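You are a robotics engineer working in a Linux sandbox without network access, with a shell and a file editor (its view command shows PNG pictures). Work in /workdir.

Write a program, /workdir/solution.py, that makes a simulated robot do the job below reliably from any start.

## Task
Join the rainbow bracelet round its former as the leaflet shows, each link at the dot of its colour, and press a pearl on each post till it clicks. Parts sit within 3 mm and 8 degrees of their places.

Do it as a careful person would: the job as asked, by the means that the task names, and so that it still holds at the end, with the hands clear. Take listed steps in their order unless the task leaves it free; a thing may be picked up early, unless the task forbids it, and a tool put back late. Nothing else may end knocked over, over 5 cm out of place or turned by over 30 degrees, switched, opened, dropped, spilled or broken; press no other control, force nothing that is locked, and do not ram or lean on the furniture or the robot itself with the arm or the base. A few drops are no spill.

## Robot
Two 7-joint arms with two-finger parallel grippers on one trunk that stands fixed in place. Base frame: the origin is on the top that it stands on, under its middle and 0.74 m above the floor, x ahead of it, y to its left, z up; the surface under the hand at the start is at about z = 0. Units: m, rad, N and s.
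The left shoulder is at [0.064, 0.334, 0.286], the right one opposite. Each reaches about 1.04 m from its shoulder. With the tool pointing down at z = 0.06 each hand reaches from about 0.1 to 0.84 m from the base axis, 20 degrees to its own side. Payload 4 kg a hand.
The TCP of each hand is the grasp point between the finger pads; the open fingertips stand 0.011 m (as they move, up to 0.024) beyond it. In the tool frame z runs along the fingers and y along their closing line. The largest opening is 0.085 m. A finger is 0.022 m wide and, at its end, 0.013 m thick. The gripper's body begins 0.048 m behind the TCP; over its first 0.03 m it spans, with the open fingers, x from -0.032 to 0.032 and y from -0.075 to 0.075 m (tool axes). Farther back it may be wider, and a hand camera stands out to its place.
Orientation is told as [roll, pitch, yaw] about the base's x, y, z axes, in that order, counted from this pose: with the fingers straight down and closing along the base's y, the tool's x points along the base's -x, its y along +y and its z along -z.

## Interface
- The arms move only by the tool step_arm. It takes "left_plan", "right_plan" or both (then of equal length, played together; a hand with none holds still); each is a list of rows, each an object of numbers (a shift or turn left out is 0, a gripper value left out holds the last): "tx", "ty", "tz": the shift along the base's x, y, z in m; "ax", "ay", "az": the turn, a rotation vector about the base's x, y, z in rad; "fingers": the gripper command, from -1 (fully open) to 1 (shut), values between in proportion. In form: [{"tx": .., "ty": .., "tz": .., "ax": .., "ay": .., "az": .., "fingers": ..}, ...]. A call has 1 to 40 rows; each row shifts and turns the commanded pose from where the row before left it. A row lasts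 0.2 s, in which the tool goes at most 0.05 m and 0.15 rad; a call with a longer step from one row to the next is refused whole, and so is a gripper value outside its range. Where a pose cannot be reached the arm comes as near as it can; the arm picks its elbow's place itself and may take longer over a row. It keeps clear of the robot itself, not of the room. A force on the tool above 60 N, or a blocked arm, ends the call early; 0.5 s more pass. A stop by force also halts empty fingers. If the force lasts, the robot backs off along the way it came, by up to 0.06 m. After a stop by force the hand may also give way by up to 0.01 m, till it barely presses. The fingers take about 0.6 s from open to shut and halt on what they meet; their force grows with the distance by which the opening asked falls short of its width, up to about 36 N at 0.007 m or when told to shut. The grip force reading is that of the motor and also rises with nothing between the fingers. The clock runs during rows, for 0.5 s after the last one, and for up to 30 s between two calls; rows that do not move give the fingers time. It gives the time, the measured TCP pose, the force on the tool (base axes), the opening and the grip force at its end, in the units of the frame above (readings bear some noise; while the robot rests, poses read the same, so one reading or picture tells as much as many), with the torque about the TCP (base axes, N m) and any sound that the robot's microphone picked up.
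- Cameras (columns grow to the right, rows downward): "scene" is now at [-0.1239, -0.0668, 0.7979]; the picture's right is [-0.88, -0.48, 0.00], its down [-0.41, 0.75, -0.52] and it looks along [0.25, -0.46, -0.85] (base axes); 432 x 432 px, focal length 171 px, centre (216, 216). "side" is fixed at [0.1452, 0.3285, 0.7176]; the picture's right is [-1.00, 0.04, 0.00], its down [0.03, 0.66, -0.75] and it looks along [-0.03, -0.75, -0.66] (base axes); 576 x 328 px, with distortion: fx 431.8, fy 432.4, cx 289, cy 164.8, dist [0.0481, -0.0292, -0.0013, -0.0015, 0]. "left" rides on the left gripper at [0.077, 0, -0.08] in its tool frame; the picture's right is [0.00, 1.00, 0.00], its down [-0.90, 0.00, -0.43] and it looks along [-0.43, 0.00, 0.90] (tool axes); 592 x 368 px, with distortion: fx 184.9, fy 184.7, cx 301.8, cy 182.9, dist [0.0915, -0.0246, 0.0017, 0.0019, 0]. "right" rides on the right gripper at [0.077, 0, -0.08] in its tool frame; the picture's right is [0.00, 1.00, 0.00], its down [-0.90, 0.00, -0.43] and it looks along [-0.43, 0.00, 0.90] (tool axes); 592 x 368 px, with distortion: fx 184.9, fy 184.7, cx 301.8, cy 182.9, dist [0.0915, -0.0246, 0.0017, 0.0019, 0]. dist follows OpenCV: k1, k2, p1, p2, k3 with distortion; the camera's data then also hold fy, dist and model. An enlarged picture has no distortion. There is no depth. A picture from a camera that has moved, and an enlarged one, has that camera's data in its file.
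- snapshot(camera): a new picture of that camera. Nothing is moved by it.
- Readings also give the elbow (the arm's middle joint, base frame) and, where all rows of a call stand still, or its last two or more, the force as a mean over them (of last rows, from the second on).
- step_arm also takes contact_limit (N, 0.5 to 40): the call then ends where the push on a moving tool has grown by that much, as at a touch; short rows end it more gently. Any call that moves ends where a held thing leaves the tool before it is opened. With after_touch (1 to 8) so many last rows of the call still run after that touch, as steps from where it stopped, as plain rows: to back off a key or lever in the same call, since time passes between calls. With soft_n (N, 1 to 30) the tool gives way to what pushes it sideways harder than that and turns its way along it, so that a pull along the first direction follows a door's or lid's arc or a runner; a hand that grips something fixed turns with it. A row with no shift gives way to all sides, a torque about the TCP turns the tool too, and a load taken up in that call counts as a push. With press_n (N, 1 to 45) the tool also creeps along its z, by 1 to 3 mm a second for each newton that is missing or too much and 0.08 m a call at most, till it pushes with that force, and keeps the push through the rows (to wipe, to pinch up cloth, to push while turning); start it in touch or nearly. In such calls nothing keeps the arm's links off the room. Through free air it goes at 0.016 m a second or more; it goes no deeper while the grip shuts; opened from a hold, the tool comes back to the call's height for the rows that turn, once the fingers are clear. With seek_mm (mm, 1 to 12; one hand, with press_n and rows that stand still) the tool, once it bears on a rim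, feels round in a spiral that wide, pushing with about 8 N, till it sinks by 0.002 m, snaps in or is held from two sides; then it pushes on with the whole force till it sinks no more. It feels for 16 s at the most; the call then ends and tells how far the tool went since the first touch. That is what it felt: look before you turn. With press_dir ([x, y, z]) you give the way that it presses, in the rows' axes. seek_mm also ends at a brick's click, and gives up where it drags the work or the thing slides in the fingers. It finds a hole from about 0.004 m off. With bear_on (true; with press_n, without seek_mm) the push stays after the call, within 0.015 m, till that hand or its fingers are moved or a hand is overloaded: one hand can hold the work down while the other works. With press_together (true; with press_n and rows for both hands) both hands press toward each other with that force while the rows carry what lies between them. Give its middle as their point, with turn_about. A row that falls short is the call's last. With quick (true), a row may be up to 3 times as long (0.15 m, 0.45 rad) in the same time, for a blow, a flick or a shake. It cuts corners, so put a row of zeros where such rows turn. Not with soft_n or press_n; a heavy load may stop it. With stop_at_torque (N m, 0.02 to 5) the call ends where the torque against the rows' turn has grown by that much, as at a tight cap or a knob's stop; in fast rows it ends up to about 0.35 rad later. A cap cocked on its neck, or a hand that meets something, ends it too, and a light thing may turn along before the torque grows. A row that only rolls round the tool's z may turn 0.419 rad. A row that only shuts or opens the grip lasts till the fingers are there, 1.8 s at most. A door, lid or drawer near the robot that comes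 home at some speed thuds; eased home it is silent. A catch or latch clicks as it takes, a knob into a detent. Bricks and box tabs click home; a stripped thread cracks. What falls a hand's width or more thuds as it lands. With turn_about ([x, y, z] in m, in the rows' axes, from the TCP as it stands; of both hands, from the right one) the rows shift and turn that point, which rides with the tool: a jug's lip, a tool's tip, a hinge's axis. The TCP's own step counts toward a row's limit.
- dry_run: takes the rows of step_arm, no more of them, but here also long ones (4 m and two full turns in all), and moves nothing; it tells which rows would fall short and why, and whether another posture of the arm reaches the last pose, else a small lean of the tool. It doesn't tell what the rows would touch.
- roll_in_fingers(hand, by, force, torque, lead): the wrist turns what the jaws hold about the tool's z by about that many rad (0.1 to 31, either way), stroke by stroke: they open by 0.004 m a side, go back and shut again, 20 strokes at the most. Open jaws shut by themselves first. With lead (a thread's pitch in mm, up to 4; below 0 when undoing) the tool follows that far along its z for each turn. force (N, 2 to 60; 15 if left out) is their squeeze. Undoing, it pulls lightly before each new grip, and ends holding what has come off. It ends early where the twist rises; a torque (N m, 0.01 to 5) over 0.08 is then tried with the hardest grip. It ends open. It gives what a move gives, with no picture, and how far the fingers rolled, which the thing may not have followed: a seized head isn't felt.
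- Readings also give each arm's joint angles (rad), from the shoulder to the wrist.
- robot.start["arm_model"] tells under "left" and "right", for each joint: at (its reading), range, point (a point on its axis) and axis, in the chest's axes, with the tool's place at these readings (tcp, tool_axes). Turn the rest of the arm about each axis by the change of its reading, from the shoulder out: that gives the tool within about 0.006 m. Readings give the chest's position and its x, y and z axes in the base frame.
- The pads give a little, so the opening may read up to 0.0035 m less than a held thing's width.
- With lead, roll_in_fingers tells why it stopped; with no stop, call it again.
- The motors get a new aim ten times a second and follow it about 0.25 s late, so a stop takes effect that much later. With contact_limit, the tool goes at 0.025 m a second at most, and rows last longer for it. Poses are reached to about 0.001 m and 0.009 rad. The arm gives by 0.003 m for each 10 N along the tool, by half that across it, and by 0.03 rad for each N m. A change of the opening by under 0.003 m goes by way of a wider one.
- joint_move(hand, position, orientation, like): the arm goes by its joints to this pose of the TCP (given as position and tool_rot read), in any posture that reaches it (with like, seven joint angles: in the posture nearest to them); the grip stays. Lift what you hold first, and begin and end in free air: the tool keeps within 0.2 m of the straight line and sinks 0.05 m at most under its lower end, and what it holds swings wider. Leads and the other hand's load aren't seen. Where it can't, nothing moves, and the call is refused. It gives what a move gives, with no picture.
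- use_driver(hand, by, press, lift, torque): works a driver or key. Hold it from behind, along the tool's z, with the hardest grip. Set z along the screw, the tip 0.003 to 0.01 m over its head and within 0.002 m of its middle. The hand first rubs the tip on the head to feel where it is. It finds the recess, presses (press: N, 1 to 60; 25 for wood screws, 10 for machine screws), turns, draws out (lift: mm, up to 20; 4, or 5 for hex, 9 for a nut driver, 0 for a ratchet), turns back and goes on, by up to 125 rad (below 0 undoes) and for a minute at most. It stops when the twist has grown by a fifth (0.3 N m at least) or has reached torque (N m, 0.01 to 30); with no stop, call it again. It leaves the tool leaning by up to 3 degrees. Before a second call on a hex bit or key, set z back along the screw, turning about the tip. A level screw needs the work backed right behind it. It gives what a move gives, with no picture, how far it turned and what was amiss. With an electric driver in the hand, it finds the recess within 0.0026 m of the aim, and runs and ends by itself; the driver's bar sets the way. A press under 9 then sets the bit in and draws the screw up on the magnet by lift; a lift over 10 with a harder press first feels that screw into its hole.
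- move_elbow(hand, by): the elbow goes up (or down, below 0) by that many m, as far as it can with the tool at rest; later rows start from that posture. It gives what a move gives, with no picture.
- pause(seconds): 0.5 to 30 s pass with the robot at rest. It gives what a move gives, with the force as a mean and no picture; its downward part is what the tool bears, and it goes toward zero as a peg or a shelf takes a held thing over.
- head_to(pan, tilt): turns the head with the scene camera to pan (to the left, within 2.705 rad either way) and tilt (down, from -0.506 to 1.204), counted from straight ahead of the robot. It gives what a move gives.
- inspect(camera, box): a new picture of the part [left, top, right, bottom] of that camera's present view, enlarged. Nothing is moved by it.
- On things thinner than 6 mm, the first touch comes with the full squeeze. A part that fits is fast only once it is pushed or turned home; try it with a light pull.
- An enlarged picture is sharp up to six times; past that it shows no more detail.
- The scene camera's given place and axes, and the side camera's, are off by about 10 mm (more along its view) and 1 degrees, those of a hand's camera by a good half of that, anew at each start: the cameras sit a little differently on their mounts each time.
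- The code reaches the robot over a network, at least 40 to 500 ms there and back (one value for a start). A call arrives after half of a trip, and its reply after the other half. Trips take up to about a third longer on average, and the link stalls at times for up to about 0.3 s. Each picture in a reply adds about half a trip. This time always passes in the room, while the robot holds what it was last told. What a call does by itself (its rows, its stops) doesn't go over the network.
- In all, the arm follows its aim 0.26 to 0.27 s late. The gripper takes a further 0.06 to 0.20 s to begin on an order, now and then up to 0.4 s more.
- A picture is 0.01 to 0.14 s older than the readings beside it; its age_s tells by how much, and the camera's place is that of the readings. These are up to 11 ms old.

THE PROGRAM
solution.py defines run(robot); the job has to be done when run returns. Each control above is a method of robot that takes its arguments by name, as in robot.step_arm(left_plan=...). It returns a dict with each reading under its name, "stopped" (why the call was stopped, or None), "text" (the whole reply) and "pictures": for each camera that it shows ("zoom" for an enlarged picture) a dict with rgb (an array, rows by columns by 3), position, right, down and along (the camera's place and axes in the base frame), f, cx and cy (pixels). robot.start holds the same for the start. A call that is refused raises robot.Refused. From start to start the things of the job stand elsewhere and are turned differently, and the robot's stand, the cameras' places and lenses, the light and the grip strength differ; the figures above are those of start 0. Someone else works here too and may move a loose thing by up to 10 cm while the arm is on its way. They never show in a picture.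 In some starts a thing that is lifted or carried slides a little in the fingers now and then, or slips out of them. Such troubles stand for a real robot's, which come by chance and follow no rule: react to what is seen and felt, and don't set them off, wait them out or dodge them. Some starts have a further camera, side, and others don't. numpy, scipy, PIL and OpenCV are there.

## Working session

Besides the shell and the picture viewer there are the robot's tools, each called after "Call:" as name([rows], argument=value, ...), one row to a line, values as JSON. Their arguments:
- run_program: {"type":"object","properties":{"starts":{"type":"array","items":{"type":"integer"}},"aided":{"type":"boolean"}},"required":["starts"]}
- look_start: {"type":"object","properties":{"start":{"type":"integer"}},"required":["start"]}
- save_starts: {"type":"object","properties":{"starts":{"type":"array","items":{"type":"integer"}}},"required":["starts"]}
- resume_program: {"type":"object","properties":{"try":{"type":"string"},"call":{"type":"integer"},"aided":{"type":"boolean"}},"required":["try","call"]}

Start 0 reads:
time: 0.0
left_position: [0.4572, -0.0489, 0.3619]
left_tool_rot: [-0.002, -0.002, 0.0]
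left_ft_force: [0.4, -0.4, -0.7]
left_torque: [-0.02, 0.02, 0.0]
left_opening: 0.0853
left_gripper_force: 0.2
left_joint angles: [0.721, 0.6, -0.091, 0.85, 0.052, 1.691, 2.353]
left_elbow: [0.2401, 0.1766, 0.6318]
right_position: [0.4255, -0.4607, 0.2571]
right_tool_rot: [0.0, 0.0, 0.0]
right_ft_force: [-0.5, 0.2, 0.0]
right_torque: [0.0, 0.0, 0.04]
right_opening: 0.0853
right_gripper_force: 0.1
right_joint angles: [0.459, 0.358, 1.089, 1.773, -0.337, 1.216, -2.417]
right_elbow: [0.2, -0.2722, 0.6793]
chest position: [0.0, -0.0, 0.2858]
chest axes: [[1.0, 0.0, 0.0], [0.0, 1.0, 0.0], [0.0, 0.0, 1.0]]
head pan, tilt: [-1.075, 1.025]
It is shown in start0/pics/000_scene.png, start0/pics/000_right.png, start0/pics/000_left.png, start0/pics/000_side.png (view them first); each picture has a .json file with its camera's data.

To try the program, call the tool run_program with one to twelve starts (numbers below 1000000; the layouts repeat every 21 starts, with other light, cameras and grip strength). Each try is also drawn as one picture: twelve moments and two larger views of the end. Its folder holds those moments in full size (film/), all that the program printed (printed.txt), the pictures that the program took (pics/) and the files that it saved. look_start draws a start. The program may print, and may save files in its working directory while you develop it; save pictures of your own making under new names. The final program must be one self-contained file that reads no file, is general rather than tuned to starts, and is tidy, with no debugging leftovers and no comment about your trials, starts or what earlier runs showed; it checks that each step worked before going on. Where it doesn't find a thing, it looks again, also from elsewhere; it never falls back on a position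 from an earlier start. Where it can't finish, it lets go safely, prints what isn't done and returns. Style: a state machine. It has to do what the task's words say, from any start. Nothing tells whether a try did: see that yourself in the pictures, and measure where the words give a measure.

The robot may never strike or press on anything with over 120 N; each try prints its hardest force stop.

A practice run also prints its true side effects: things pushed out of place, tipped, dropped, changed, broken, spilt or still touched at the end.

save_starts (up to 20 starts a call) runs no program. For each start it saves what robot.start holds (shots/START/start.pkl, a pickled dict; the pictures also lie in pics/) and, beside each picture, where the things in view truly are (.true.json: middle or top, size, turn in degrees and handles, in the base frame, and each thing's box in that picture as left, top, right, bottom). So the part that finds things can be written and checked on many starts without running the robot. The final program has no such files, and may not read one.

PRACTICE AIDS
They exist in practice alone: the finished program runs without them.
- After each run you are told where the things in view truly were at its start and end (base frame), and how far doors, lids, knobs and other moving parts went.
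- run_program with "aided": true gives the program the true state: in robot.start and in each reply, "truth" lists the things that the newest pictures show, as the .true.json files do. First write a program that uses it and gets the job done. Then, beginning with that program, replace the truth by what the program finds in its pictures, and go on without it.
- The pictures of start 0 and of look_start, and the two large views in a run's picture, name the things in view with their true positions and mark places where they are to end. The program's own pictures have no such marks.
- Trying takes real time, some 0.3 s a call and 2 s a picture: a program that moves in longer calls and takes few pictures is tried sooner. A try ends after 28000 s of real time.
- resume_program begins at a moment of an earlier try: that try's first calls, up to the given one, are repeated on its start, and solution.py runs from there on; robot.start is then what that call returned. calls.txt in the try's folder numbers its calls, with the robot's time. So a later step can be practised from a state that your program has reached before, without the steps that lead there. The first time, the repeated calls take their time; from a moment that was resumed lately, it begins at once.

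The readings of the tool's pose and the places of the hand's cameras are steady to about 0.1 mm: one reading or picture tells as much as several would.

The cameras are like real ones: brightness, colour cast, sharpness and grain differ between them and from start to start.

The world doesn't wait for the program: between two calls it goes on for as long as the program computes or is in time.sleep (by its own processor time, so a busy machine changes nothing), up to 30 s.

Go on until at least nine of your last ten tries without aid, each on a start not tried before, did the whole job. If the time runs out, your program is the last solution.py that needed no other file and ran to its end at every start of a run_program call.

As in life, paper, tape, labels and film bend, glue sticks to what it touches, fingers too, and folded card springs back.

```bash
cd /workdir; ls -laR . | head -50; for f in start0/pics/*.json; do echo $f; cat $f; echo; done; nproc; free -g; python3 -c "import cv2, scipy, numpy; print(cv2.__version__, scipy.__version__, numpy.__version__)"
```

```text
.:
total 16
drwxr-xr-x  4 agent agent 4096 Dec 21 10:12 .
drwxr-xr-x 22 root  root  4096 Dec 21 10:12 ..
drwxr-xr-x  2 agent agent 4096 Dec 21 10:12 pics
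drwxr-xr-x  3 agent agent 4096 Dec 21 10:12 start0

./pics:
total 8
drwxr-xr-x 2 agent agent 4096 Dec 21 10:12 .
drwxr-xr-x 4 agent agent 4096 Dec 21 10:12 ..

./start0:
total 12
drwxr-xr-x 3 agent agent 4096 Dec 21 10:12 .
drwxr-xr-x 4 agent agent 4096 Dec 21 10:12 ..
drwxr-xr-x 2 agent agent 4096 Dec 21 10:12 pics

./start0/pics:
total 1060
drwxr-xr-x 2 agent agent   4096 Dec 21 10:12 .
drwxr-xr-x 3 agent agent   4096 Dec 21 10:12 ..
-rw-r--r-- 1 agent agent    275 Jan  1  1970 000_left.json
-rw-r--r-- 1 agent agent 275892 Jan  1  1970 000_left.png
-rw-r--r-- 1 agent agent    276 Jan  1  1970 000_right.json
-rw-r--r-- 1 agent agent 267053 Jan  1  1970 000_right.png
-rw-r--r-- 1 agent agent    201 Jan  1  1970 000_scene.json
-rw-r--r-- 1 agent agent 255742 Jan  1  1970 000_scene.png
-rw-r--r-- 1 agent agent    278 Jan  1  1970 000_side.json
-rw-r--r-- 1 agent agent 252325 Jan  1  1970 000_side.png
start0/pics/000_left.json
{"position": [0.3801, -0.0487, 0.4423], "right": [-0.002, 1.0, -0.0018], "down": [0.9025, 0.0025, 0.4307], "along": [0.4307, -0.0008, -0.9025], "f": 184.9, "cx": 301.8, "cy": 182.9, "fy": 184.7, "dist": [0.0915, -0.0246, 0.0017, 0.0019, 0], "model": "radial", "age_s": 0.049}
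start0/pics/000_right.json
{"position": [0.3481, -0.4609, 0.3375], "right": [-0.0019, 1.0, -0.0014], "down": [0.9025, 0.0024, 0.4308], "along": [0.4308, -0.0005, -0.9025], "f": 184.9, "cx": 301.8, "cy": 182.9, "fy": 184.7, "dist": [0.0915, -0.0246, 0.0017, 0.0019, 0], "model": "radial", "age_s": 0.032}
start0/pics/000_scene.json
{"position": [-0.1239, -0.0668, 0.7979], "right": [-0.8795, -0.4759, 0.0], "down": [-0.4069, 0.7519, -0.5188], "along": [0.2469, -0.4563, -0.8549], "f": 170.8, "cx": 216.0, "cy": 216.0, "age_s": 0.029}
start0/pics/000_side.json
{"position": [0.1452, 0.3285, 0.7176], "right": [-0.9992, 0.0402, 0.0], "down": [0.0267, 0.6626, -0.7485], "along": [-0.0301, -0.7479, -0.6631], "f": 431.8, "cx": 289.0, "cy": 164.8, "fy": 432.4, "dist": [0.0481, -0.0292, -0.0013, -0.0015, 0], "model": "radial", "age_s": 0.041}
2
               total        used        free      shared  buff/cache   available
Mem:               3           0           3           0           0           3
Swap:              0           0           0
4.12.0 1.16.1 2.3.5
```

View /workdir/start0/pics/000_scene.png

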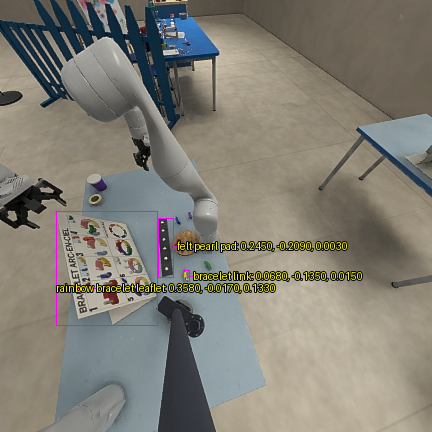

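View /workdir/start0/pics/000_right.png

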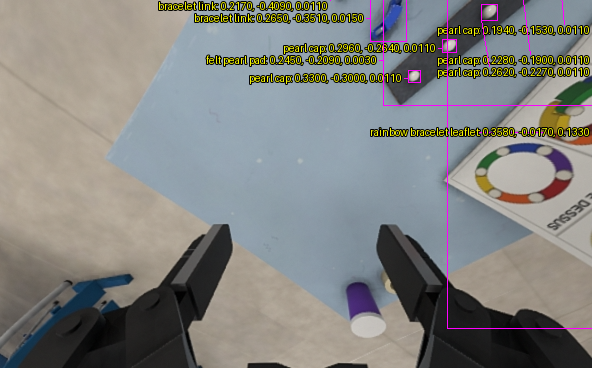

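View /workdir/start0/pics/000_left.png

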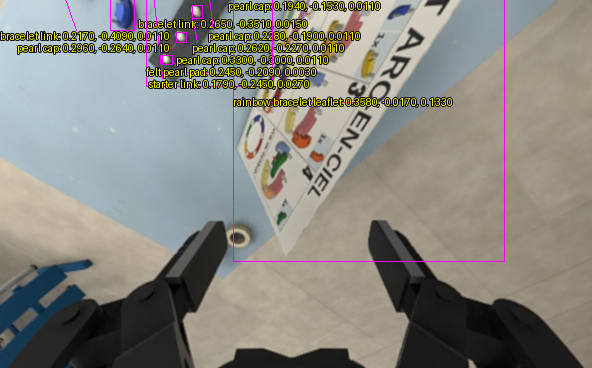

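View /workdir/start0/pics/000_side.png

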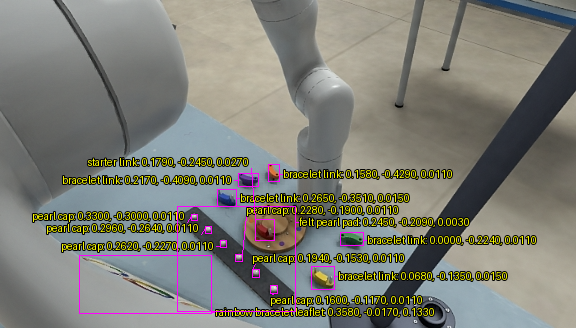

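Call:
save_starts(starts=[0,1,2,3,4,5,6,7,8,9,10,11,12,13,14,15,16,17,18,19])

```text
shots/0: start.pkl, pics/000_scene.true.json, pics/000_right.true.json, pics/000_left.true.json, pics/000_side.true.json
shots/1: start.pkl, pics/000_scene.true.json, pics/000_right.true.json, pics/000_left.true.json, pics/000_side.true.json
shots/2: start.pkl, pics/000_scene.true.json, pics/000_right.true.json, pics/000_left.true.json, pics/000_side.true.json
shots/3: start.pkl, pics/000_scene.true.json, pics/000_right.true.json, pics/000_left.true.json, pics/000_side.true.json
shots/4: start.pkl, pics/000_scene.true.json, pics/000_right.true.json, pics/000_left.true.json, pics/000_side.true.json
shots/5: start.pkl, pics/000_scene.true.json, pics/000_right.true.json, pics/000_left.true.json, pics/000_side.true.json
shots/6: start.pkl, pics/000_scene.true.json, pics/000_right.true.json, pics/000_left.true.json, pics/000_side.true.json
shots/7: start.pkl, pics/000_scene.true.json, pics/000_right.true.json, pics/000_left.true.json, pics/000_side.true.json
shots/8: start.pkl, pics/000_scene.true.json, pics/000_right.true.json, pics/000_left.true.json, pics/000_side.true.json
shots/9: start.pkl, pics/000_scene.true.json, pics/000_right.true.json, pics/000_left.true.json, pics/000_side.true.json
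shots/10: start.pkl, pics/000_scene.true.json, pics/000_right.true.json, pics/000_left.true.json, pics/000_side.true.json
shots/11: start.pkl, pics/000_scene.true.json, pics/000_right.true.json, pics/000_left.true.json, pics/000_side.true.json
shots/12: start.pkl, pics/000_scene.true.json, pics/000_right.true.json, pics/000_left.true.json, pics/000_side.true.json
shots/13: start.pkl, pics/000_scene.true.json, pics/000_right.true.json, pics/000_left.true.json, pics/000_side.true.json
shots/14: start.pkl, pics/000_scene.true.json, pics/000_right.true.json, pics/000_left.true.json, pics/000_side.true.json
shots/15: start.pkl, pics/000_scene.true.json, pics/000_right.true.json, pics/000_left.true.json, pics/000_side.true.json
shots/16: start.pkl, pics/000_scene.true.json, pics/000_right.true.json, pics/000_left.true.json, pics/000_side.true.json
shots/17: start.pkl, pics/000_scene.true.json, pics/000_right.true.json, pics/000_left.true.json, pics/000_side.true.json
shots/18: start.pkl, pics/000_scene.true.json, pics/000_right.true.json, pics/000_left.true.json, pics/000_side.true.json
shots/19: start.pkl, pics/000_scene.true.json, pics/000_right.true.json, pics/000_left.true.json, pics/000_side.true.json
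```

Call:
look_start(start=1)

```text
time: 0.0
left_position: [0.4594, -0.0187, 0.3618]
left_tool_rot: [0.0, 0.0, 0.0]
left_ft_force: [0.4, 0.8, 0.1]
left_torque: [0.01, -0.02, -0.02]
left_opening: 0.0853
left_gripper_force: 0.1
left_joint angles: [0.595, 0.557, -0.255, 0.942, 0.134, 1.656, 2.34]
left_elbow: [0.2441, 0.2093, 0.6438]
right_position: [0.3856, -0.4942, 0.3039]
right_tool_rot: [0.0, 0.0, 0.0]
right_ft_force: [-0.2, 0.1, 0.1]
right_torque: [-0.01, -0.01, 0.02]
right_opening: 0.085
right_gripper_force: 0.1
right_joint angles: [0.037, 0.157, 0.599, 1.721, -0.093, 1.292, -2.559]
right_elbow: [0.1287, -0.3329, 0.6989]
chest position: [0.0002, -0.0, 0.2857]
chest axes: [[1.0, 0.0004, 0.0], [-0.0004, 1.0, 0.0], [0.0, 0.0, 1.0]]
head pan, tilt: [-0.567, 1.201]
pictures: runs/002_start1/pics/000_scene.png, runs/002_start1/pics/000_right.png, runs/002_start1/pics/000_left.png, runs/002_start1/pics/000_side.png
```

```bash
cd /workdir; ls shots/0 shots/0/pics; cat shots/0/pics/000_side.true.json; echo; cat shots/0/pics/000_scene.true.json; python3 -c "
import pickle
s=pickle.load(open('shots/0/start.pkl','rb'))
for k,v in s.items():
    if k=='pictures':
        for c,p in v.items(): print(c,{a:(b if a!='rgb' else b.shape) for a,b in p.items()})
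    else: print(k,repr(v))
"
```

```text
shots/0:
pics
start.pkl

shots/0/pics:
000_left.json
000_left.png
000_left.true.json
000_right.json
000_right.png
000_right.true.json
000_scene.json
000_scene.png
000_scene.true.json
000_side.json
000_side.png
000_side.true.json
{"time_s": 0.0, "things": [{"name": "bracelet link", "centre": [0.158, -0.429, 0.011], "size": [0.017, 0.048, 0.021], "yaw": 25.0, "tilt": 0, "foot_top_z": [0.0, 0.021], "box": [268, 164, 279, 181]}, {"name": "bracelet link", "centre": [0.068, -0.135, 0.015], "size": [0.017, 0.048, 0.029], "yaw": 50.0, "tilt": 0, "foot_top_z": [0.0, 0.029], "box": [311, 266, 334, 289]}, {"name": "bracelet link", "centre": [0.0, -0.224, 0.011], "size": [0.017, 0.048, 0.021], "yaw": -110.0, "tilt": 0, "foot_top_z": [0.0, 0.021], "box": [340, 232, 363, 245]}, {"name": "bracelet link", "centre": [0.265, -0.351, 0.015], "size": [0.017, 0.048, 0.029], "yaw": 58.0, "tilt": 0, "foot_top_z": [0.0, 0.029], "box": [217, 189, 236, 206]}, {"name": "bracelet link", "centre": [0.217, -0.409, 0.011], "size": [0.017, 0.048, 0.021], "yaw": 68.0, "tilt": 0, "foot_top_z": [0.0, 0.021], "box": [238, 173, 258, 186]}, {"name": "pearl cap", "centre": [0.16, -0.117, 0.011], "size": [0.013, 0.013, 0.011], "yaw": -47.0, "tilt": 0, "foot_top_z": [0.005, 0.016], "box": [270, 285, 277, 293]}, {"name": "pearl cap", "centre": [0.194, -0.153, 0.011], "size": [0.013, 0.013, 0.011], "yaw": -47.0, "tilt": 0, "foot_top_z": [0.005, 0.016], "box": [252, 269, 259, 277]}, {"name": "pearl cap", "centre": [0.228, -0.19, 0.011], "size": [0.013, 0.013, 0.011], "yaw": -47.0, "tilt": 0, "foot_top_z": [0.005, 0.016], "box": [235, 254, 242, 261]}, {"name": "pearl cap", "centre": [0.262, -0.227, 0.011], "size": [0.013, 0.013, 0.011], "yaw": -47.0, "tilt": 0, "foot_top_z":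 [0.005, 0.016], "box": [220, 240, 226, 247]}, {"name": "pearl cap", "centre": [0.296, -0.264, 0.011], "size": [0.013, 0.013, 0.011], "yaw": -47.0, "tilt": 0, "foot_top_z": [0.005, 0.016], "box": [205, 226, 211, 233]}, {"name": "pearl cap", "centre": [0.33, -0.3, 0.011], "size": [0.013, 0.013, 0.011], "yaw": -47.0, "tilt": 0, "foot_top_z": [0.005, 0.016], "box": [191, 214, 197, 220]}, {"name": "rainbow bracelet leaflet", "centre": [0.358, -0.017, 0.133], "size": [0.42, 0.193, 0.265], "yaw": -28.0, "tilt": 0, "foot_top_z": [0.0, 0.265], "box": [79, 255, 211, 313]}, {"name": "felt pearl pad", "centre": [0.245, -0.209, 0.003], "size": [0.31, 0.05, 0.005], "yaw": -47.0, "tilt": 0, "foot_top_z": [0.0, 0.005], "box": [177, 206, 295, 311]}, {"name": "starter link", "centre": [0.179, -0.245, 0.027], "size": [0.017, 0.048, 0.029], "yaw": 45.0, "tilt": 0, "foot_top_z": [0.012, 0.041], "box": [255, 219, 274, 240]}]}
{"time_s": 0.0, "things": [{"name": "bracelet link", "centre": [0.158, -0.429, 0.011], "size": [0.017, 0.048, 0.021], "yaw": 25.0, "tilt": 0, "foot_top_z": [0.0, 0.021]}, {"name": "bracelet link", "centre": [0.068, -0.135, 0.015], "size": [0.017, 0.048, 0.029], "yaw": 50.0, "tilt": 0, "foot_top_z": [0.0, 0.029], "box": [183, 270, 189, 281]}, {"name": "bracelet link", "centre": [0.0, -0.224, 0.011], "size": [0.017, 0.048, 0.021], "yaw": -110.0, "tilt": 0, "foot_top_z": [0.0, 0.021]}, {"name": "bracelet link", "centre": [0.265, -0.351, 0.015], "size": [0.017, 0.048, 0.029], "yaw": 58.0, "tilt": 0, "foot_top_z": [0.0, 0.029]}, {"name": "bracelet link", "centre": [0.217, -0.409, 0.011], "size": [0.017, 0.048, 0.021], "yaw": 68.0, "tilt": 0, "foot_top_z": [0.0, 0.021]}, {"name": "pearl cap", "centre": [0.16, -0.117, 0.011], "size": [0.013, 0.013, 0.011], "yaw": -47.0, "tilt":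 0, "foot_top_z": [0.005, 0.016]}, {"name": "pearl cap", "centre": [0.194, -0.153, 0.011], "size": [0.013, 0.013, 0.011], "yaw": -47.0, "tilt": 0, "foot_top_z": [0.005, 0.016]}, {"name": "pearl cap", "centre": [0.228, -0.19, 0.011], "size": [0.013, 0.013, 0.011], "yaw": -47.0, "tilt": 0, "foot_top_z": [0.005, 0.016]}, {"name": "pearl cap", "centre": [0.262, -0.227, 0.011], "size": [0.013, 0.013, 0.011], "yaw": -47.0, "tilt": 0, "foot_top_z": [0.005, 0.016]}, {"name": "pearl cap", "centre": [0.296, -0.264, 0.011], "size": [0.013, 0.013, 0.011], "yaw": -47.0, "tilt": 0, "foot_top_z": [0.005, 0.016]}, {"name": "pearl cap", "centre": [0.33, -0.3, 0.011], "size": [0.013, 0.013, 0.011], "yaw": -47.0, "tilt": 0, "foot_top_z": [0.005, 0.016]}, {"name": "rainbow bracelet leaflet", "centre": [0.358, -0.017, 0.133], "size": [0.42, 0.193, 0.265], "yaw": -28.0, "tilt": 0, "foot_top_z": [0.0, 0.265], "box": [56, 211, 157, 325]}, {"name": "felt pearl pad", "centre": [0.245, -0.209, 0.003], "size": [0.31, 0.05, 0.005], "yaw": -47.0, "tilt": 0, "foot_top_z": [0.0, 0.005], "box": [158, 218, 173, 277]}, {"name": "starter link", "centre": [0.179, -0.245, 0.027], "size": [0.017, 0.048, 0.029], "yaw": 45.0, "tilt": 0, "foot_top_z": [0.012, 0.041]}]}stopped None
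text 'time: 0.0\nleft_position: [0.4572, -0.0489, 0.3619]\nleft_tool_rot: [-0.002, -0.002, 0.0]\nleft_ft_force: [0.4, -0.4, -0.7]\nleft_torque: [-0.02, 0.02, 0.0]\nleft_opening: 0.0853\nleft_gripper_force: 0.2\nleft_joint angles: [0.721, 0.6, -0.091, 0.85, 0.052, 1.691, 2.353]\nleft_elbow: [0.2401, 0.1766, 0.6318]\nright_position: [0.4255, -0.4607, 0.2571]\nright_tool_rot: [0.0, 0.0, 0.0]\nright_ft_force: [-0.5, 0.2, 0.0]\nright_torque: [0.0, 0.0, 0.04]\nright_opening: 0.0853\nright_gripper_force: 0.1\nright_joint angles: [0.459, 0.358, 1.089, 1.773, -0.337, 1.216, -2.417]\nright_elbow: [0.2, -0.2722, 0.6793]\nchest position: [0.0, -0.0, 0.2858]\nchest axes: [[1.0, 0.0, 0.0], [0.0, 1.0, 0.0], [0.0, 0.0, 1.0]]\nhead pan, tilt: [-1.075, 1.025]'
time 0.0
left_position [0.4572, -0.0489, 0.3619]
left_tool_rot [-0.002, -0.002, 0.0]
left_ft_force [0.4, -0.4, -0.7]
left_torque [-0.02, 0.02, 0.0]
left_opening 0.0853
left_gripper_force 0.2
left_joint angles [0.721, 0.6, -0.091, 0.85, 0.052, 1.691, 2.353]
left_elbow [0.2401, 0.1766, 0.6318]
right_position [0.4255, -0.4607, 0.2571]
right_tool_rot [0.0, 0.0, 0.0]
right_ft_force [-0.5, 0.2, 0.0]
right_torque [0.0, 0.0, 0.04]
right_opening 0.0853
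right_gripper_force 0.1
right_joint angles [0.459, 0.358, 1.089, 1.773, -0.337, 1.216, -2.417]
right_elbow [0.2, -0.2722, 0.6793]
chest position [0.0, -0.0, 0.2858]
chest axes [[1.0, 0.0, 0.0], [0.0, 1.0, 0.0], [0.0, 0.0, 1.0]]
head pan, tilt [-1.075, 1.025]
scene {'position': array([-0.1239, -0.0668,  0.7979]), 'right': array([-0.8795, -0.4759,  0.    ]), 'down': array([-0.4069,  0.7519, -0.5188]), 'along': array([ 0.2469, -0.4563, -0.8549]), 'f': 170.8, 'cx': 216.0, 'cy': 216.0, 'age_s': 0.029, 'rgb': (432, 432, 3)}
right {'position': array([ 0.3481, -0.4609,  0.3375]), 'right': array([-0.0019,  1.    , -0.0014]), 'down': array([0.9025, 0.0024, 0.4308]), 'along': array([ 4.308e-01, -5.000e-04, -9.025e-01]), 'f': 184.9, 'cx': 301.8, 'cy': 182.9, 'fy': 184.7, 'dist': array([ 0.0915, -0.0246,  0.0017,  0.0019,  0.    ]), 'model': 'radial', 'age_s': 0.032, 'rgb': (368, 592, 3)}
left {'position': array([ 0.3801, -0.0487,  0.4423]), 'right': array([-0.002 ,  1.    , -0.0018]), 'down': array([0.9025, 0.0025, 0.4307]), 'along': array([ 4.307e-01, -8.000e-04, -9.025e-01]), 'f': 184.9, 'cx': 301.8, 'cy': 182.9, 'fy': 184.7, 'dist': array([ 0.0915, -0.0246,  0.0017,  0.0019,  0.    ]), 'model': 'radial', 'age_s': 0.049, 'rgb': (368, 592, 3)}
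side {'position': array([0.1452, 0.3285, 0.7176]), 'right': array([-0.9992,  0.0402,  0.    ]), 'down': array([ 0.0267,  0.6626, -0.7485]), 'along': array([-0.0301, -0.7479, -0.6631]), 'f': 431.8, 'cx': 289.0, 'cy': 164.8, 'fy': 432.4, 'dist': array([ 0.0481, -0.0292, -0.0013, -0.0015,  0.    ]), 'model': 'radial', 'age_s': 0.041, 'rgb': (328, 576, 3)}
arm_model {'left': {'at': [0.72047, 0.60109, -0.09076, 0.8498, 0.05166, 1.69122, 2.35218], 'range': [[-3.05433, 3.05433], [-2.19911, 2.19911], [-3.05433, 3.05433], [0.03491, 2.53073], [-3.05433, 3.05433], [-2.04204, 2.04204], [-3.05433, 3.05433]], 'point': [[0.06, 0.33, -0.1283], [0.0635, 0.334, 0.0], [0.1572, 0.2603, 0.1735], [0.242, 0.1774, 0.3474], [0.3832, 0.0261, 0.373], [0.4572, -0.0486, 0.3859], [0.4572, -0.0489, 0.2184]], 'axis': [[0.0, 0.0, -1.0], [0.6597, 0.7515, 0.0], [0.425, -0.3731, 0.8247], [0.7132, 0.6991, -0.0513], [0.6993, -0.7045, 0.1214], [0.7097, 0.7045, -0.0001], [0.0009, -0.001, -1.0]], 'slides': [False, False, False, False, False, False, False], 'tcp': [0.4573, -0.0491, 0.0764], 'tool_axes': [[-1.0, -0.0003, -0.0009], [-0.0003, 1.0, -0.001], [0.0009, -0.001, -1.0]]}, 'right': {'at': [0.45832, 0.35779, 1.08926, 1.77291, -0.33755, 1.2158, -2.41658], 'range': [[-3.05433, 3.05433], [-2.19911, 2.19911], [-3.05433, 3.05433], [0.03491, 2.53073], [-3.05433, 3.05433], [-2.04204, 2.04204], [-3.05433, 3.05433]], 'point': [[0.06, -0.33, -0.1283], [0.0624, -0.3348, 0.0], [0.1313, -0.3079, 0.1971], [0.2008, -0.2703, 0.3922], [0.3506, -0.3949, 0.3179], [0.4251, -0.4607, 0.2812], [0.4253, -0.4606, 0.1137]], 'axis': [[0.0, 0.0, 1.0], [-0.4425, 0.8968, 0.0], [-0.3141, -0.155, -0.9367], [0.5396, 0.7826, -0.3104], [-0.7022, 0.6217, 0.3469], [0.663, 0.7487, 0.0002], [-0.0008, 0.0004, 1.0]], 'slides': [False, False, False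, False, False, False, False], 'tcp': [0.4255, -0.4607, -0.0284], 'tool_axes': [[-1.0, -0.0002, -0.0008], [-0.0002, 1.0, -0.0004], [0.0008, -0.0004, -1.0]]}}
```

View /workdir/runs/002_start1/pics/000_scene.png

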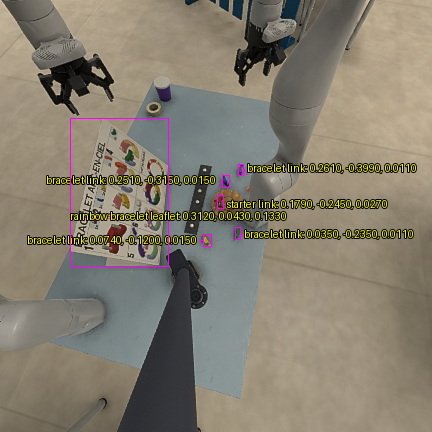

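View /workdir/runs/002_start1/pics/000_side.png

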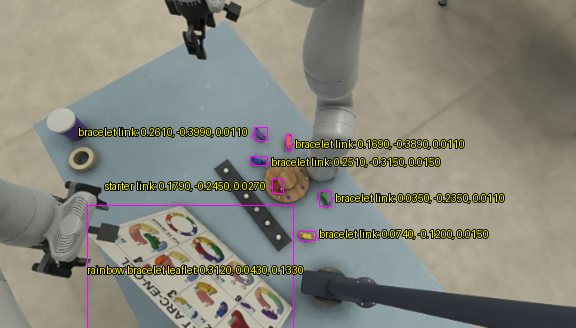

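```bash
cd /workdir; cat > tools_lay.py <<'E'
import json,glob,pickle
for i in range(21):
    try: s=pickle.load(open(f'shots/{i}/start.pkl','rb'))
    except: continue
    t=json.load(open(f'shots/{i}/pics/000_scene.true.json'))['things']
    print(i,list(s['pictures'].keys()),'L',s['left_position'],'R',s['right_position'],'head',s['head pan, tilt'], 'chest', s['chest position'])
    print('   base',s['arm_model']['left']['point'][0],s['arm_model']['right']['point'][0], s['pictures']['scene']['position'], s['pictures']['scene']['f'],s['pictures']['right']['f'],s['pictures']['right']['rgb'].shape)
    for x in t:
        if x['name']!='pearl cap': print('     ',x['name'],x['centre'],x['size'],x['yaw'])
E
python3 tools_lay.py
```

```text
0 ['scene', 'right', 'left', 'side'] L [0.4572, -0.0489, 0.3619] R [0.4255, -0.4607, 0.2571] head [-1.075, 1.025] chest [0.0, -0.0, 0.2858]
   base [0.06, 0.33, -0.1283] [0.06, -0.33, -0.1283] [-0.1239 -0.0668  0.7979] 170.8 184.9 (368, 592, 3)
      bracelet link [0.158, -0.429, 0.011] [0.017, 0.048, 0.021] 25.0
      bracelet link [0.068, -0.135, 0.015] [0.017, 0.048, 0.029] 50.0
      bracelet link [0.0, -0.224, 0.011] [0.017, 0.048, 0.021] -110.0
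      bracelet link [0.265, -0.351, 0.015] [0.017, 0.048, 0.029] 58.0
      bracelet link [0.217, -0.409, 0.011] [0.017, 0.048, 0.021] 68.0
      rainbow bracelet leaflet [0.358, -0.017, 0.133] [0.42, 0.193, 0.265] -28.0
      felt pearl pad [0.245, -0.209, 0.003] [0.31, 0.05, 0.005] -47.0
      starter link [0.179, -0.245, 0.027] [0.017, 0.048, 0.029] 45.0
1 ['scene', 'right', 'left', 'side'] L [0.4594, -0.0187, 0.3618] R [0.3856, -0.4942, 0.3039] head [-0.567, 1.201] chest [0.0002, -0.0, 0.2857]
   base [0.06, 0.33, -0.1283] [0.06, -0.33, -0.1283] [-0.1083 -0.0331  0.7859] 209.5 184.9 (368, 592, 3)
      bracelet link [0.169, -0.389, 0.011] [0.017, 0.048, 0.021] 9.0
      bracelet link [0.074, -0.12, 0.015] [0.017, 0.048, 0.029] 90.0
      bracelet link [0.035, -0.235, 0.011] [0.017, 0.048, 0.021] -132.0
      bracelet link [0.251, -0.315, 0.015] [0.017, 0.048, 0.029] 83.0
      bracelet link [0.261, -0.399, 0.011] [0.017, 0.048, 0.021] 50.0
      rainbow bracelet leaflet [0.312, 0.043, 0.133] [0.42, 0.193, 0.265] -31.0
      starter link [0.179, -0.245, 0.027] [0.017, 0.048, 0.029] 45.0
2 ['scene', 'right', 'left', 'side'] L [0.4598, -0.0052, 0.362] R [0.3489, -0.5237, 0.3621] head [-0.654, 1.037] chest [-0.0, -0.0001, 0.2858]
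   base [0.06, 0.33, -0.1283] [0.06, -0.33, -0.1283] [-0.1005 -0.0458  0.7971] 211.8 184.9 (368, 592, 3)
      bracelet link [0.223, -0.39, 0.011] [0.017, 0.048, 0.021] 15.0
      bracelet link [0.014, -0.135, 0.015] [0.017, 0.048, 0.029] 44.0
      bracelet link [0.042, -0.094, 0.011] [0.017, 0.048, 0.021] -135.0
      bracelet link [0.301, -0.372, 0.015] [0.017, 0.048, 0.029] 55.0
      bracelet link [0.417, -0.41, 0.011] [0.017, 0.048, 0.021] 50.0
      rainbow bracelet leaflet [0.408, -0.038, 0.133] [0.42, 0.193, 0.265] -56.0
3 ['scene', 'right', 'left', 'side'] L [0.5434, -0.0001, 0.2945] R [0.384, -0.5222, 0.3372] head [-0.377, 1.136] chest [0.0002, -0.0002, 0.2857]
   base [0.06, 0.33, -0.1283] [0.06, -0.33, -0.1283] [-0.0979 -0.0247  0.79  ] 179.7 184.9 (368, 592, 3)
      bracelet link [0.212, -0.408, 0.011] [0.017, 0.048, 0.021] 15.0
      bracelet link [0.119, -0.146, 0.015] [0.017, 0.048, 0.029] 66.0
      bracelet link [0.043, -0.14, 0.011] [0.017, 0.048, 0.021] -118.0
      bracelet link [0.306, -0.4, 0.015] [0.017, 0.048, 0.029] 73.0
      bracelet link [0.251, -0.506, 0.011] [0.017, 0.048, 0.021] 85.0
      rainbow bracelet leaflet [0.428, -0.115, 0.133] [0.42, 0.193, 0.265] -42.0
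      masking tape roll [0.757, -0.233, 0.012] [0.068, 0.065, 0.024] -45.0
4 ['scene', 'right', 'left', 'side'] L [0.453, -0.0792, 0.353] R [0.419, -0.4632, 0.2812] head [-0.457, 1.192] chest [-0.0001, 0.0002, 0.2857]
   base [0.06, 0.33, -0.1283] [0.06, -0.33, -0.1283] [-0.1043 -0.0275  0.7864] 213.3 184.9 (368, 592, 3)
      bracelet link [0.186, -0.41, 0.011] [0.017, 0.048, 0.021] 17.0
      bracelet link [0.1, -0.077, 0.015] [0.017, 0.048, 0.029] 50.0
      bracelet link [0.038, -0.086, 0.011] [0.017, 0.048, 0.021] -148.0
      bracelet link [0.237, -0.349, 0.015] [0.017, 0.048, 0.029] 85.0
      bracelet link [0.273, -0.482, 0.011] [0.017, 0.048, 0.021] 57.0
      rainbow bracelet leaflet [0.328, 0.002, 0.133] [0.42, 0.193, 0.265] -51.0
      felt pearl pad [0.282, -0.251, 0.003] [0.31, 0.05, 0.005] -49.0
      starter link [0.179, -0.245, 0.027] [0.017, 0.048, 0.029] 45.0
5 ['scene', 'right', 'left', 'side'] L [0.4594, -0.0181, 0.3617] R [0.4032, -0.4219, 0.3119] head [-0.569, 1.159] chest [0.0002, 0.0001, 0.286]
   base [0.06, 0.33, -0.1283] [0.06, -0.33, -0.1283] [-0.1053 -0.035   0.7885] 216.8 184.9 (368, 592, 3)
      bracelet link [0.159, -0.392, 0.011] [0.017, 0.048, 0.021] 13.0
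      bracelet link [0.015, -0.136, 0.015] [0.017, 0.048, 0.029] 51.0
      bracelet link [0.02, -0.219, 0.011] [0.017, 0.048, 0.021] -134.0
      bracelet link [0.334, -0.333, 0.015] [0.017, 0.048, 0.029] 73.0
      bracelet link [0.306, -0.415, 0.011] [0.017, 0.048, 0.021] 87.0
      rainbow bracelet leaflet [0.324, 0.041, 0.133] [0.42, 0.193, 0.265] -41.0
      felt pearl pad [0.301, -0.194, 0.003] [0.31, 0.05, 0.005] -39.0
      starter link [0.179, -0.245, 0.027] [0.017, 0.048, 0.029] 45.0
6 ['scene', 'right', 'left', 'side'] L [0.4583, -0.0379, 0.362] R [0.3963, -0.436, 0.3196] head [-0.908, 1.162] chest [0.0001, -0.0001, 0.2858]
   base [0.06, 0.33, -0.1283] [0.06, -0.33, -0.1283] [-0.1201 -0.051   0.7883] 200.6 184.9 (368, 592, 3)
      bracelet link [0.314, -0.389, 0.011] [0.017, 0.048, 0.021] 18.0
      bracelet link [0.103, -0.157, 0.015] [0.017, 0.048, 0.029] 50.0
      bracelet link [0.039, -0.215, 0.011] [0.017, 0.048, 0.021] -91.0
      bracelet link [0.264, -0.3, 0.015] [0.017, 0.048, 0.029] 33.0
      bracelet link [0.221, -0.368, 0.011] [0.017, 0.048, 0.021] 85.0
      rainbow bracelet leaflet [0.319, 0.021, 0.133] [0.42, 0.193, 0.265] -54.0
      starter link [0.179, -0.245, 0.027] [0.017, 0.048, 0.029] 45.0
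      felt pearl pad [0.237, -0.179, 0.003] [0.31, 0.05, 0.005] -50.0
7 ['scene', 'right', 'left', 'side'] L [0.539, -0.0689, 0.2941] R [0.4165, -0.6268, 0.2861] head [-0.838, 1.021] chest [0.0001, 0.0, 0.2859]
   base [0.06, 0.33, -0.1283] [0.06, -0.33, -0.1283] [-0.1089 -0.0568  0.7983] 168.5 184.9 (368, 592, 3)
      bracelet link [0.185, -0.427, 0.011] [0.017, 0.048, 0.021] 55.0
      bracelet link [0.085, -0.111, 0.015] [0.017, 0.048, 0.029] 73.0
      bracelet link [0.033, -0.195, 0.011] [0.017, 0.048, 0.021] -141.0
      bracelet link [0.253, -0.339, 0.015] [0.017, 0.048, 0.029] 79.0
      bracelet link [0.316, -0.373, 0.011] [0.017, 0.048, 0.021] 65.0
      rainbow bracelet leaflet [0.38, -0.023, 0.133] [0.42, 0.193, 0.265] -44.0
      masking tape roll [0.757, -0.233, 0.012] [0.068, 0.065, 0.024] -45.0
      felt pearl pad [0.303, -0.233, 0.003] [0.31, 0.05, 0.005] -46.0
      sealed paste pot [0.813, -0.318, 0.042] [0.075, 0.075, 0.083] -45.0
8 ['scene', 'right', 'left', 'side'] L [0.4514, 0.3579, 0.2871] R [0.3744, -0.0372, 0.3599] head [0.251, 1.166] chest [-0.0001, 0.0001, 0.2858]
   base [0.06, 0.33, -0.1283] [0.06, -0.33, -0.1283] [-0.0977  0.0159  0.788 ] 205.2 184.9 (368, 592, 3)
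      bracelet link [0.457, 0.209, 0.011] [0.017, 0.048, 0.021] 178.0
      bracelet link [0.315, -0.125, 0.015] [0.017, 0.048, 0.029] -179.0
      bracelet link [0.401, -0.165, 0.011] [0.017, 0.048, 0.021] 24.0
      bracelet link [0.406, 0.191, 0.015] [0.017, 0.048, 0.029] -137.0
      bracelet link [0.423, 0.285, 0.011] [0.017, 0.048, 0.021] -145.0
      rainbow bracelet leaflet [0.169, -0.023, 0.133] [0.42, 0.193, 0.265] 89.0
      starter link [0.396, 0.05, 0.027] [0.017, 0.048, 0.029] -180.0
      felt pearl pad [0.315, 0.086, 0.003] [0.31, 0.05, 0.005] 91.0
9 ['scene', 'right', 'left', 'side'] L [0.3739, -0.0426, 0.2733] R [0.3869, -0.4447, 0.3558] head [-0.81, 1.026] chest [0.0002, 0.0001, 0.286]
   base [0.06, 0.33, -0.1283] [0.06, -0.33, -0.1283] [-0.1077 -0.0549  0.7979] 184.9 184.9 (368, 592, 3)
      bracelet link [0.186, -0.393, 0.011] [0.017, 0.048, 0.021] 22.0
      bracelet link [0.054, -0.179, 0.015] [0.017, 0.048, 0.029] 35.0
      bracelet link [0.005, -0.203, 0.011] [0.017, 0.048, 0.021] -92.0
      bracelet link [0.265, -0.343, 0.015] [0.017, 0.048, 0.029] 59.0
      bracelet link [0.395, -0.444, 0.011] [0.017, 0.048, 0.021] 49.0
      rainbow bracelet leaflet [0.443, -0.106, 0.133] [0.42, 0.193, 0.265] -55.0
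      felt pearl pad [0.244, -0.2, 0.003] [0.31, 0.05, 0.005] -45.0
      starter link [0.179, -0.245, 0.027] [0.017, 0.048, 0.029] 45.0
10 ['scene', 'right', 'left', 'side'] L [0.4599, -0.0027, 0.3619] R [0.3489, -0.5363, 0.3531] head [-0.593, 1.107] chest [-0.0002, 0.0001, 0.2858]
   base [0.06, 0.33, -0.1283] [0.06, -0.33, -0.1283] [-0.1024 -0.0388  0.792 ] 172.1 184.9 (368, 592, 3)
      bracelet link [0.27, -0.371, 0.011] [0.017, 0.048, 0.021] 48.0
      bracelet link [0.064, -0.085, 0.015] [0.017, 0.048, 0.029] 62.0
      bracelet link [0.011, -0.218, 0.011] [0.017, 0.048, 0.021] -148.0
      bracelet link [0.286, -0.297, 0.015] [0.017, 0.048, 0.029] 75.0
      bracelet link [0.211, -0.502, 0.011] [0.017, 0.048, 0.021] 63.0
      rainbow bracelet leaflet [0.369, 0.001, 0.133] [0.42, 0.193, 0.265] -60.0
11 ['scene', 'right', 'left', 'side'] L [0.457, -0.053, 0.3622] R [0.44, -0.5894, 0.2611] head [-0.351, 1.159] chest [0.0, -0.0002, 0.2858]
   base [0.06, 0.33, -0.1283] [0.06, -0.33, -0.1283] [-0.099  -0.0224  0.7884] 199.7 184.9 (368, 592, 3)
      bracelet link [0.041, -0.146, 0.015] [0.017, 0.048, 0.029] 64.0
      bracelet link [0.017, -0.207, 0.011] [0.017, 0.048, 0.021] -132.0
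      bracelet link [0.243, -0.34, 0.015] [0.017, 0.048, 0.029] 72.0
      bracelet link [0.373, -0.472, 0.011] [0.017, 0.048, 0.021] 85.0
      rainbow bracelet leaflet [0.276, 0.032, 0.133] [0.42, 0.193, 0.265] -39.0
      felt pearl pad [0.223, -0.186, 0.003] [0.31, 0.05, 0.005] -39.0
12 ['scene', 'right', 'left', 'side'] L [0.4511, -0.0893, 0.2825] R [0.4468, -0.5244, 0.3569] head [-1.077, 0.979] chest [0.0001, 0.0002, 0.2857]
   base [0.06, 0.33, -0.1283] [0.06, -0.33, -0.1283] [-0.1224 -0.0699  0.8015] 199.9 184.9 (368, 592, 3)
      bracelet link [0.223, -0.488, 0.011] [0.017, 0.048, 0.021] 50.0
      bracelet link [0.116, -0.151, 0.015] [0.017, 0.048, 0.029] 72.0
      bracelet link [0.11, -0.214, 0.011] [0.017, 0.048, 0.021] -135.0
      bracelet link [0.101, -0.43, 0.015] [0.017, 0.048, 0.029] 83.0
      bracelet link [0.327, -0.564, 0.011] [0.017, 0.048, 0.021] 64.0
      rainbow bracelet leaflet [0.392, -0.08, 0.133] [0.42, 0.193, 0.265] -40.0
      felt pearl pad [0.312, -0.324, 0.003] [0.31, 0.05, 0.005] -58.0
      starter link [0.179, -0.316, 0.027] [0.017, 0.048, 0.029] 45.0
13 ['scene', 'right', 'left', 'side'] L [0.459, -0.0255, 0.3607] R [0.4827, -0.5167, 0.2819] head [-0.648, 1.065] chest [-0.0001, -0.0001, 0.2857]
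   base [0.06, 0.33, -0.1283] [0.06, -0.33, -0.1283] [-0.1019 -0.044   0.7949] 176.9 184.9 (368, 592, 3)
      bracelet link [0.177, -0.437, 0.011] [0.017, 0.048, 0.021] 47.0
      bracelet link [0.054, -0.183, 0.015] [0.017, 0.048, 0.029] 34.0
      bracelet link [0.031, -0.106, 0.011] [0.017, 0.048, 0.021] -102.0
      bracelet link [0.314, -0.344, 0.015] [0.017, 0.048, 0.029] 103.0
      bracelet link [0.383, -0.454, 0.011] [0.017, 0.048, 0.021] 76.0
      rainbow bracelet leaflet [0.406, -0.028, 0.133] [0.42, 0.193, 0.265] -48.0
14 ['scene', 'right', 'left', 'side'] L [0.5362, -0.0864, 0.2752] R [0.4155, -0.6272, 0.3024] head [-0.478, 1.073] chest [-0.0, -0.0001, 0.2858]
   base [0.06, 0.33, -0.1283] [0.06, -0.33, -0.1283] [-0.0959 -0.0333  0.7944] 166.5 184.9 (368, 592, 3)
      bracelet link [0.276, -0.33, 0.011] [0.017, 0.048, 0.021] 20.0
      bracelet link [0.061, -0.095, 0.015] [0.017, 0.048, 0.029] 66.0
      bracelet link [0.004, -0.123, 0.011] [0.017, 0.048, 0.021] -147.0
      bracelet link [0.147, -0.387, 0.015] [0.017, 0.048, 0.029] 101.0
      bracelet link [0.312, -0.481, 0.011] [0.017, 0.048, 0.021] 64.0
      rainbow bracelet leaflet [0.336, 0.038, 0.133] [0.42, 0.193, 0.265] -48.0
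      masking tape roll [0.757, -0.233, 0.012] [0.068, 0.065, 0.024] -45.0
      felt pearl pad [0.249, -0.136, 0.003] [0.31, 0.05, 0.005] -53.0
      sealed paste pot [0.813, -0.318, 0.042] [0.075, 0.075, 0.083] -45.0
15 ['scene', 'right', 'left', 'side'] L [0.5435, -0.0003, 0.2963] R [0.4705, -0.4844, 0.2524] head [-1.033, 1.107] chest [0.0, -0.0001, 0.2858]
   base [0.06, 0.33, -0.1283] [0.06, -0.33, -0.1283] [-0.1244 -0.0597  0.7921] 194.9 184.9 (368, 592, 3)
      bracelet link [0.202, -0.447, 0.011] [0.017, 0.048, 0.021] -13.0
      bracelet link [0.056, -0.174, 0.015] [0.017, 0.048, 0.029] 62.0
      bracelet link [0.007, -0.233, 0.011] [0.017, 0.048, 0.021] -99.0
      bracelet link [0.274, -0.378, 0.015] [0.017, 0.048, 0.029] 88.0
      bracelet link [0.35, -0.468, 0.011] [0.017, 0.048, 0.021] 35.0
      rainbow bracelet leaflet [0.363, -0.025, 0.133] [0.42, 0.193, 0.265] -30.0
      masking tape roll [0.757, -0.233, 0.012] [0.068, 0.065, 0.024] -45.0
      sealed paste pot [0.813, -0.318, 0.042] [0.075, 0.075, 0.083] -45.0
      starter link [0.179, -0.245, 0.027] [0.017, 0.048, 0.029] 45.0
16 ['scene', 'right', 'left', 'side'] L [0.5433, -0.007, 0.2826] R [0.4826, -0.6031, 0.2749] head [-0.564, 1.1] chest [0.0, -0.0, 0.2858]
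   base [0.06, 0.33, -0.1283] [0.06, -0.33, -0.1283] [-0.1007 -0.0375  0.7926] 182.4 184.9 (368, 592, 3)
      bracelet link [0.245, -0.377, 0.011] [0.017, 0.048, 0.021] 32.0
      bracelet link [0.072, -0.116, 0.015] [0.017, 0.048, 0.029] 64.0
      bracelet link [0.004, -0.224, 0.011] [0.017, 0.048, 0.021] -159.0
      bracelet link [0.352, -0.363, 0.015] [0.017, 0.048, 0.029] 87.0
      bracelet link [0.324, -0.458, 0.011] [0.017, 0.048, 0.021] 25.0
      rainbow bracelet leaflet [0.445, -0.148, 0.133] [0.42, 0.193, 0.265] -48.0
      masking tape roll [0.757, -0.233, 0.012] [0.068, 0.065, 0.024] -45.0
      felt pearl pad [0.244, -0.178, 0.003] [0.31, 0.05, 0.005] -49.0
17 ['scene', 'right', 'left', 'side'] L [0.4523, -0.0821, 0.2683] R [0.4266, -0.4861, 0.2809] head [-0.386, 1.1] chest [0.0001, -0.0001, 0.2858]
   base [0.06, 0.33, -0.1283] [0.06, -0.33, -0.1283] [-0.0951 -0.0264  0.7925] 212.0 184.9 (368, 592, 3)
      bracelet link [0.27, -0.406, 0.011] [0.017, 0.048, 0.021] -6.0
      bracelet link [0.131, -0.154, 0.015] [0.017, 0.048, 0.029] 45.0
      bracelet link [0.07, -0.17, 0.011] [0.017, 0.048, 0.021] -119.0
      bracelet link [0.26, -0.323, 0.015] [0.017, 0.048, 0.029] 53.0
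      bracelet link [0.386, -0.408, 0.011] [0.017, 0.048, 0.021] 52.0
      rainbow bracelet leaflet [0.43, -0.056, 0.133] [0.42, 0.193, 0.265] -33.0
      felt pearl pad [0.199, -0.113, 0.003] [0.31, 0.05, 0.005] -40.0
      starter link [0.179, -0.245, 0.027] [0.017, 0.048, 0.029] 45.0
      masking tape roll [0.757, -0.233, 0.012] [0.068, 0.065, 0.024] -45.0
18 ['scene', 'right', 'left', 'side'] L [0.5424, -0.0345, 0.2821] R [0.4506, -0.5268, 0.3438] head [-0.857, 0.993] chest [-0.0, -0.0, 0.2859]
   base [0.06, 0.33, -0.1283] [0.06, -0.33, -0.1283] [-0.1086 -0.0592  0.8004] 214.5 184.9 (368, 592, 3)
      bracelet link [0.143, -0.385, 0.011] [0.017, 0.048, 0.021] 21.0
      bracelet link [0.079, -0.162, 0.015] [0.017, 0.048, 0.029] 33.0
      bracelet link [-0.003, -0.251, 0.011] [0.017, 0.048, 0.021] -115.0
      bracelet link [0.293, -0.375, 0.015] [0.017, 0.048, 0.029] 90.0
      bracelet link [0.313, -0.473, 0.011] [0.017, 0.048, 0.021] 25.0
      rainbow bracelet leaflet [0.324, 0.005, 0.133] [0.42, 0.193, 0.265] -40.0
      masking tape roll [0.757, -0.233, 0.012] [0.068, 0.065, 0.024] -45.0
      felt pearl pad [0.303, -0.246, 0.003] [0.31, 0.05, 0.005] -47.0
19 ['scene', 'right', 'left', 'side'] L [0.5365, -0.0848, 0.2972] R [0.4237, -0.5365, 0.2765] head [-0.375, 1.093] chest [-0.0002, -0.0, 0.2858]
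   base [0.06, 0.33, -0.1283] [0.06, -0.33, -0.1283] [-0.0943 -0.026   0.7931] 213.4 184.9 (368, 592, 3)
      bracelet link [0.158, -0.407, 0.011] [0.017, 0.048, 0.021] 42.0
      bracelet link [0.043, -0.146, 0.015] [0.017, 0.048, 0.029] 22.0
      bracelet link [0.03, -0.244, 0.011] [0.017, 0.048, 0.021] -110.0
      bracelet link [0.254, -0.357, 0.015] [0.017, 0.048, 0.029] 64.0
      bracelet link [0.231, -0.432, 0.011] [0.017, 0.048, 0.021] 43.0
      rainbow bracelet leaflet [0.44, -0.128, 0.133] [0.42, 0.193, 0.265] -39.0
      masking tape roll [0.757, -0.233, 0.012] [0.068, 0.065, 0.024] -45.0
      sealed paste pot [0.813, -0.318, 0.042] [0.075, 0.075, 0.083] -45.0
      felt pearl pad [0.214, -0.15, 0.003] [0.31, 0.05, 0.005] -46.0
```

```bash
cd /workdir; mkdir -p my; python3 -c "
import pickle,cv2,numpy as np
ims=[]
for i in range(20):
    s=pickle.load(open(f'shots/{i}/start.pkl','rb'))
    im=s['pictures']['scene']['rgb'][:,:,::-1].copy()
    im=cv2.resize(im,(432,432))
    cv2.putText(im,str(i),(5,25),0,1,(0,255,255),2)
    ims.append(im)
cv2.imwrite('my/scenes_a.png',np.vstack([np.hstack(ims[r*4:r*4+4]) for r in range(3)]))
cv2.imwrite('my/scenes_b.png',np.vstack([np.hstack(ims[r*4:r*4+4]) for r in range(3,5)]))
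"
```

```text
(no output)
```

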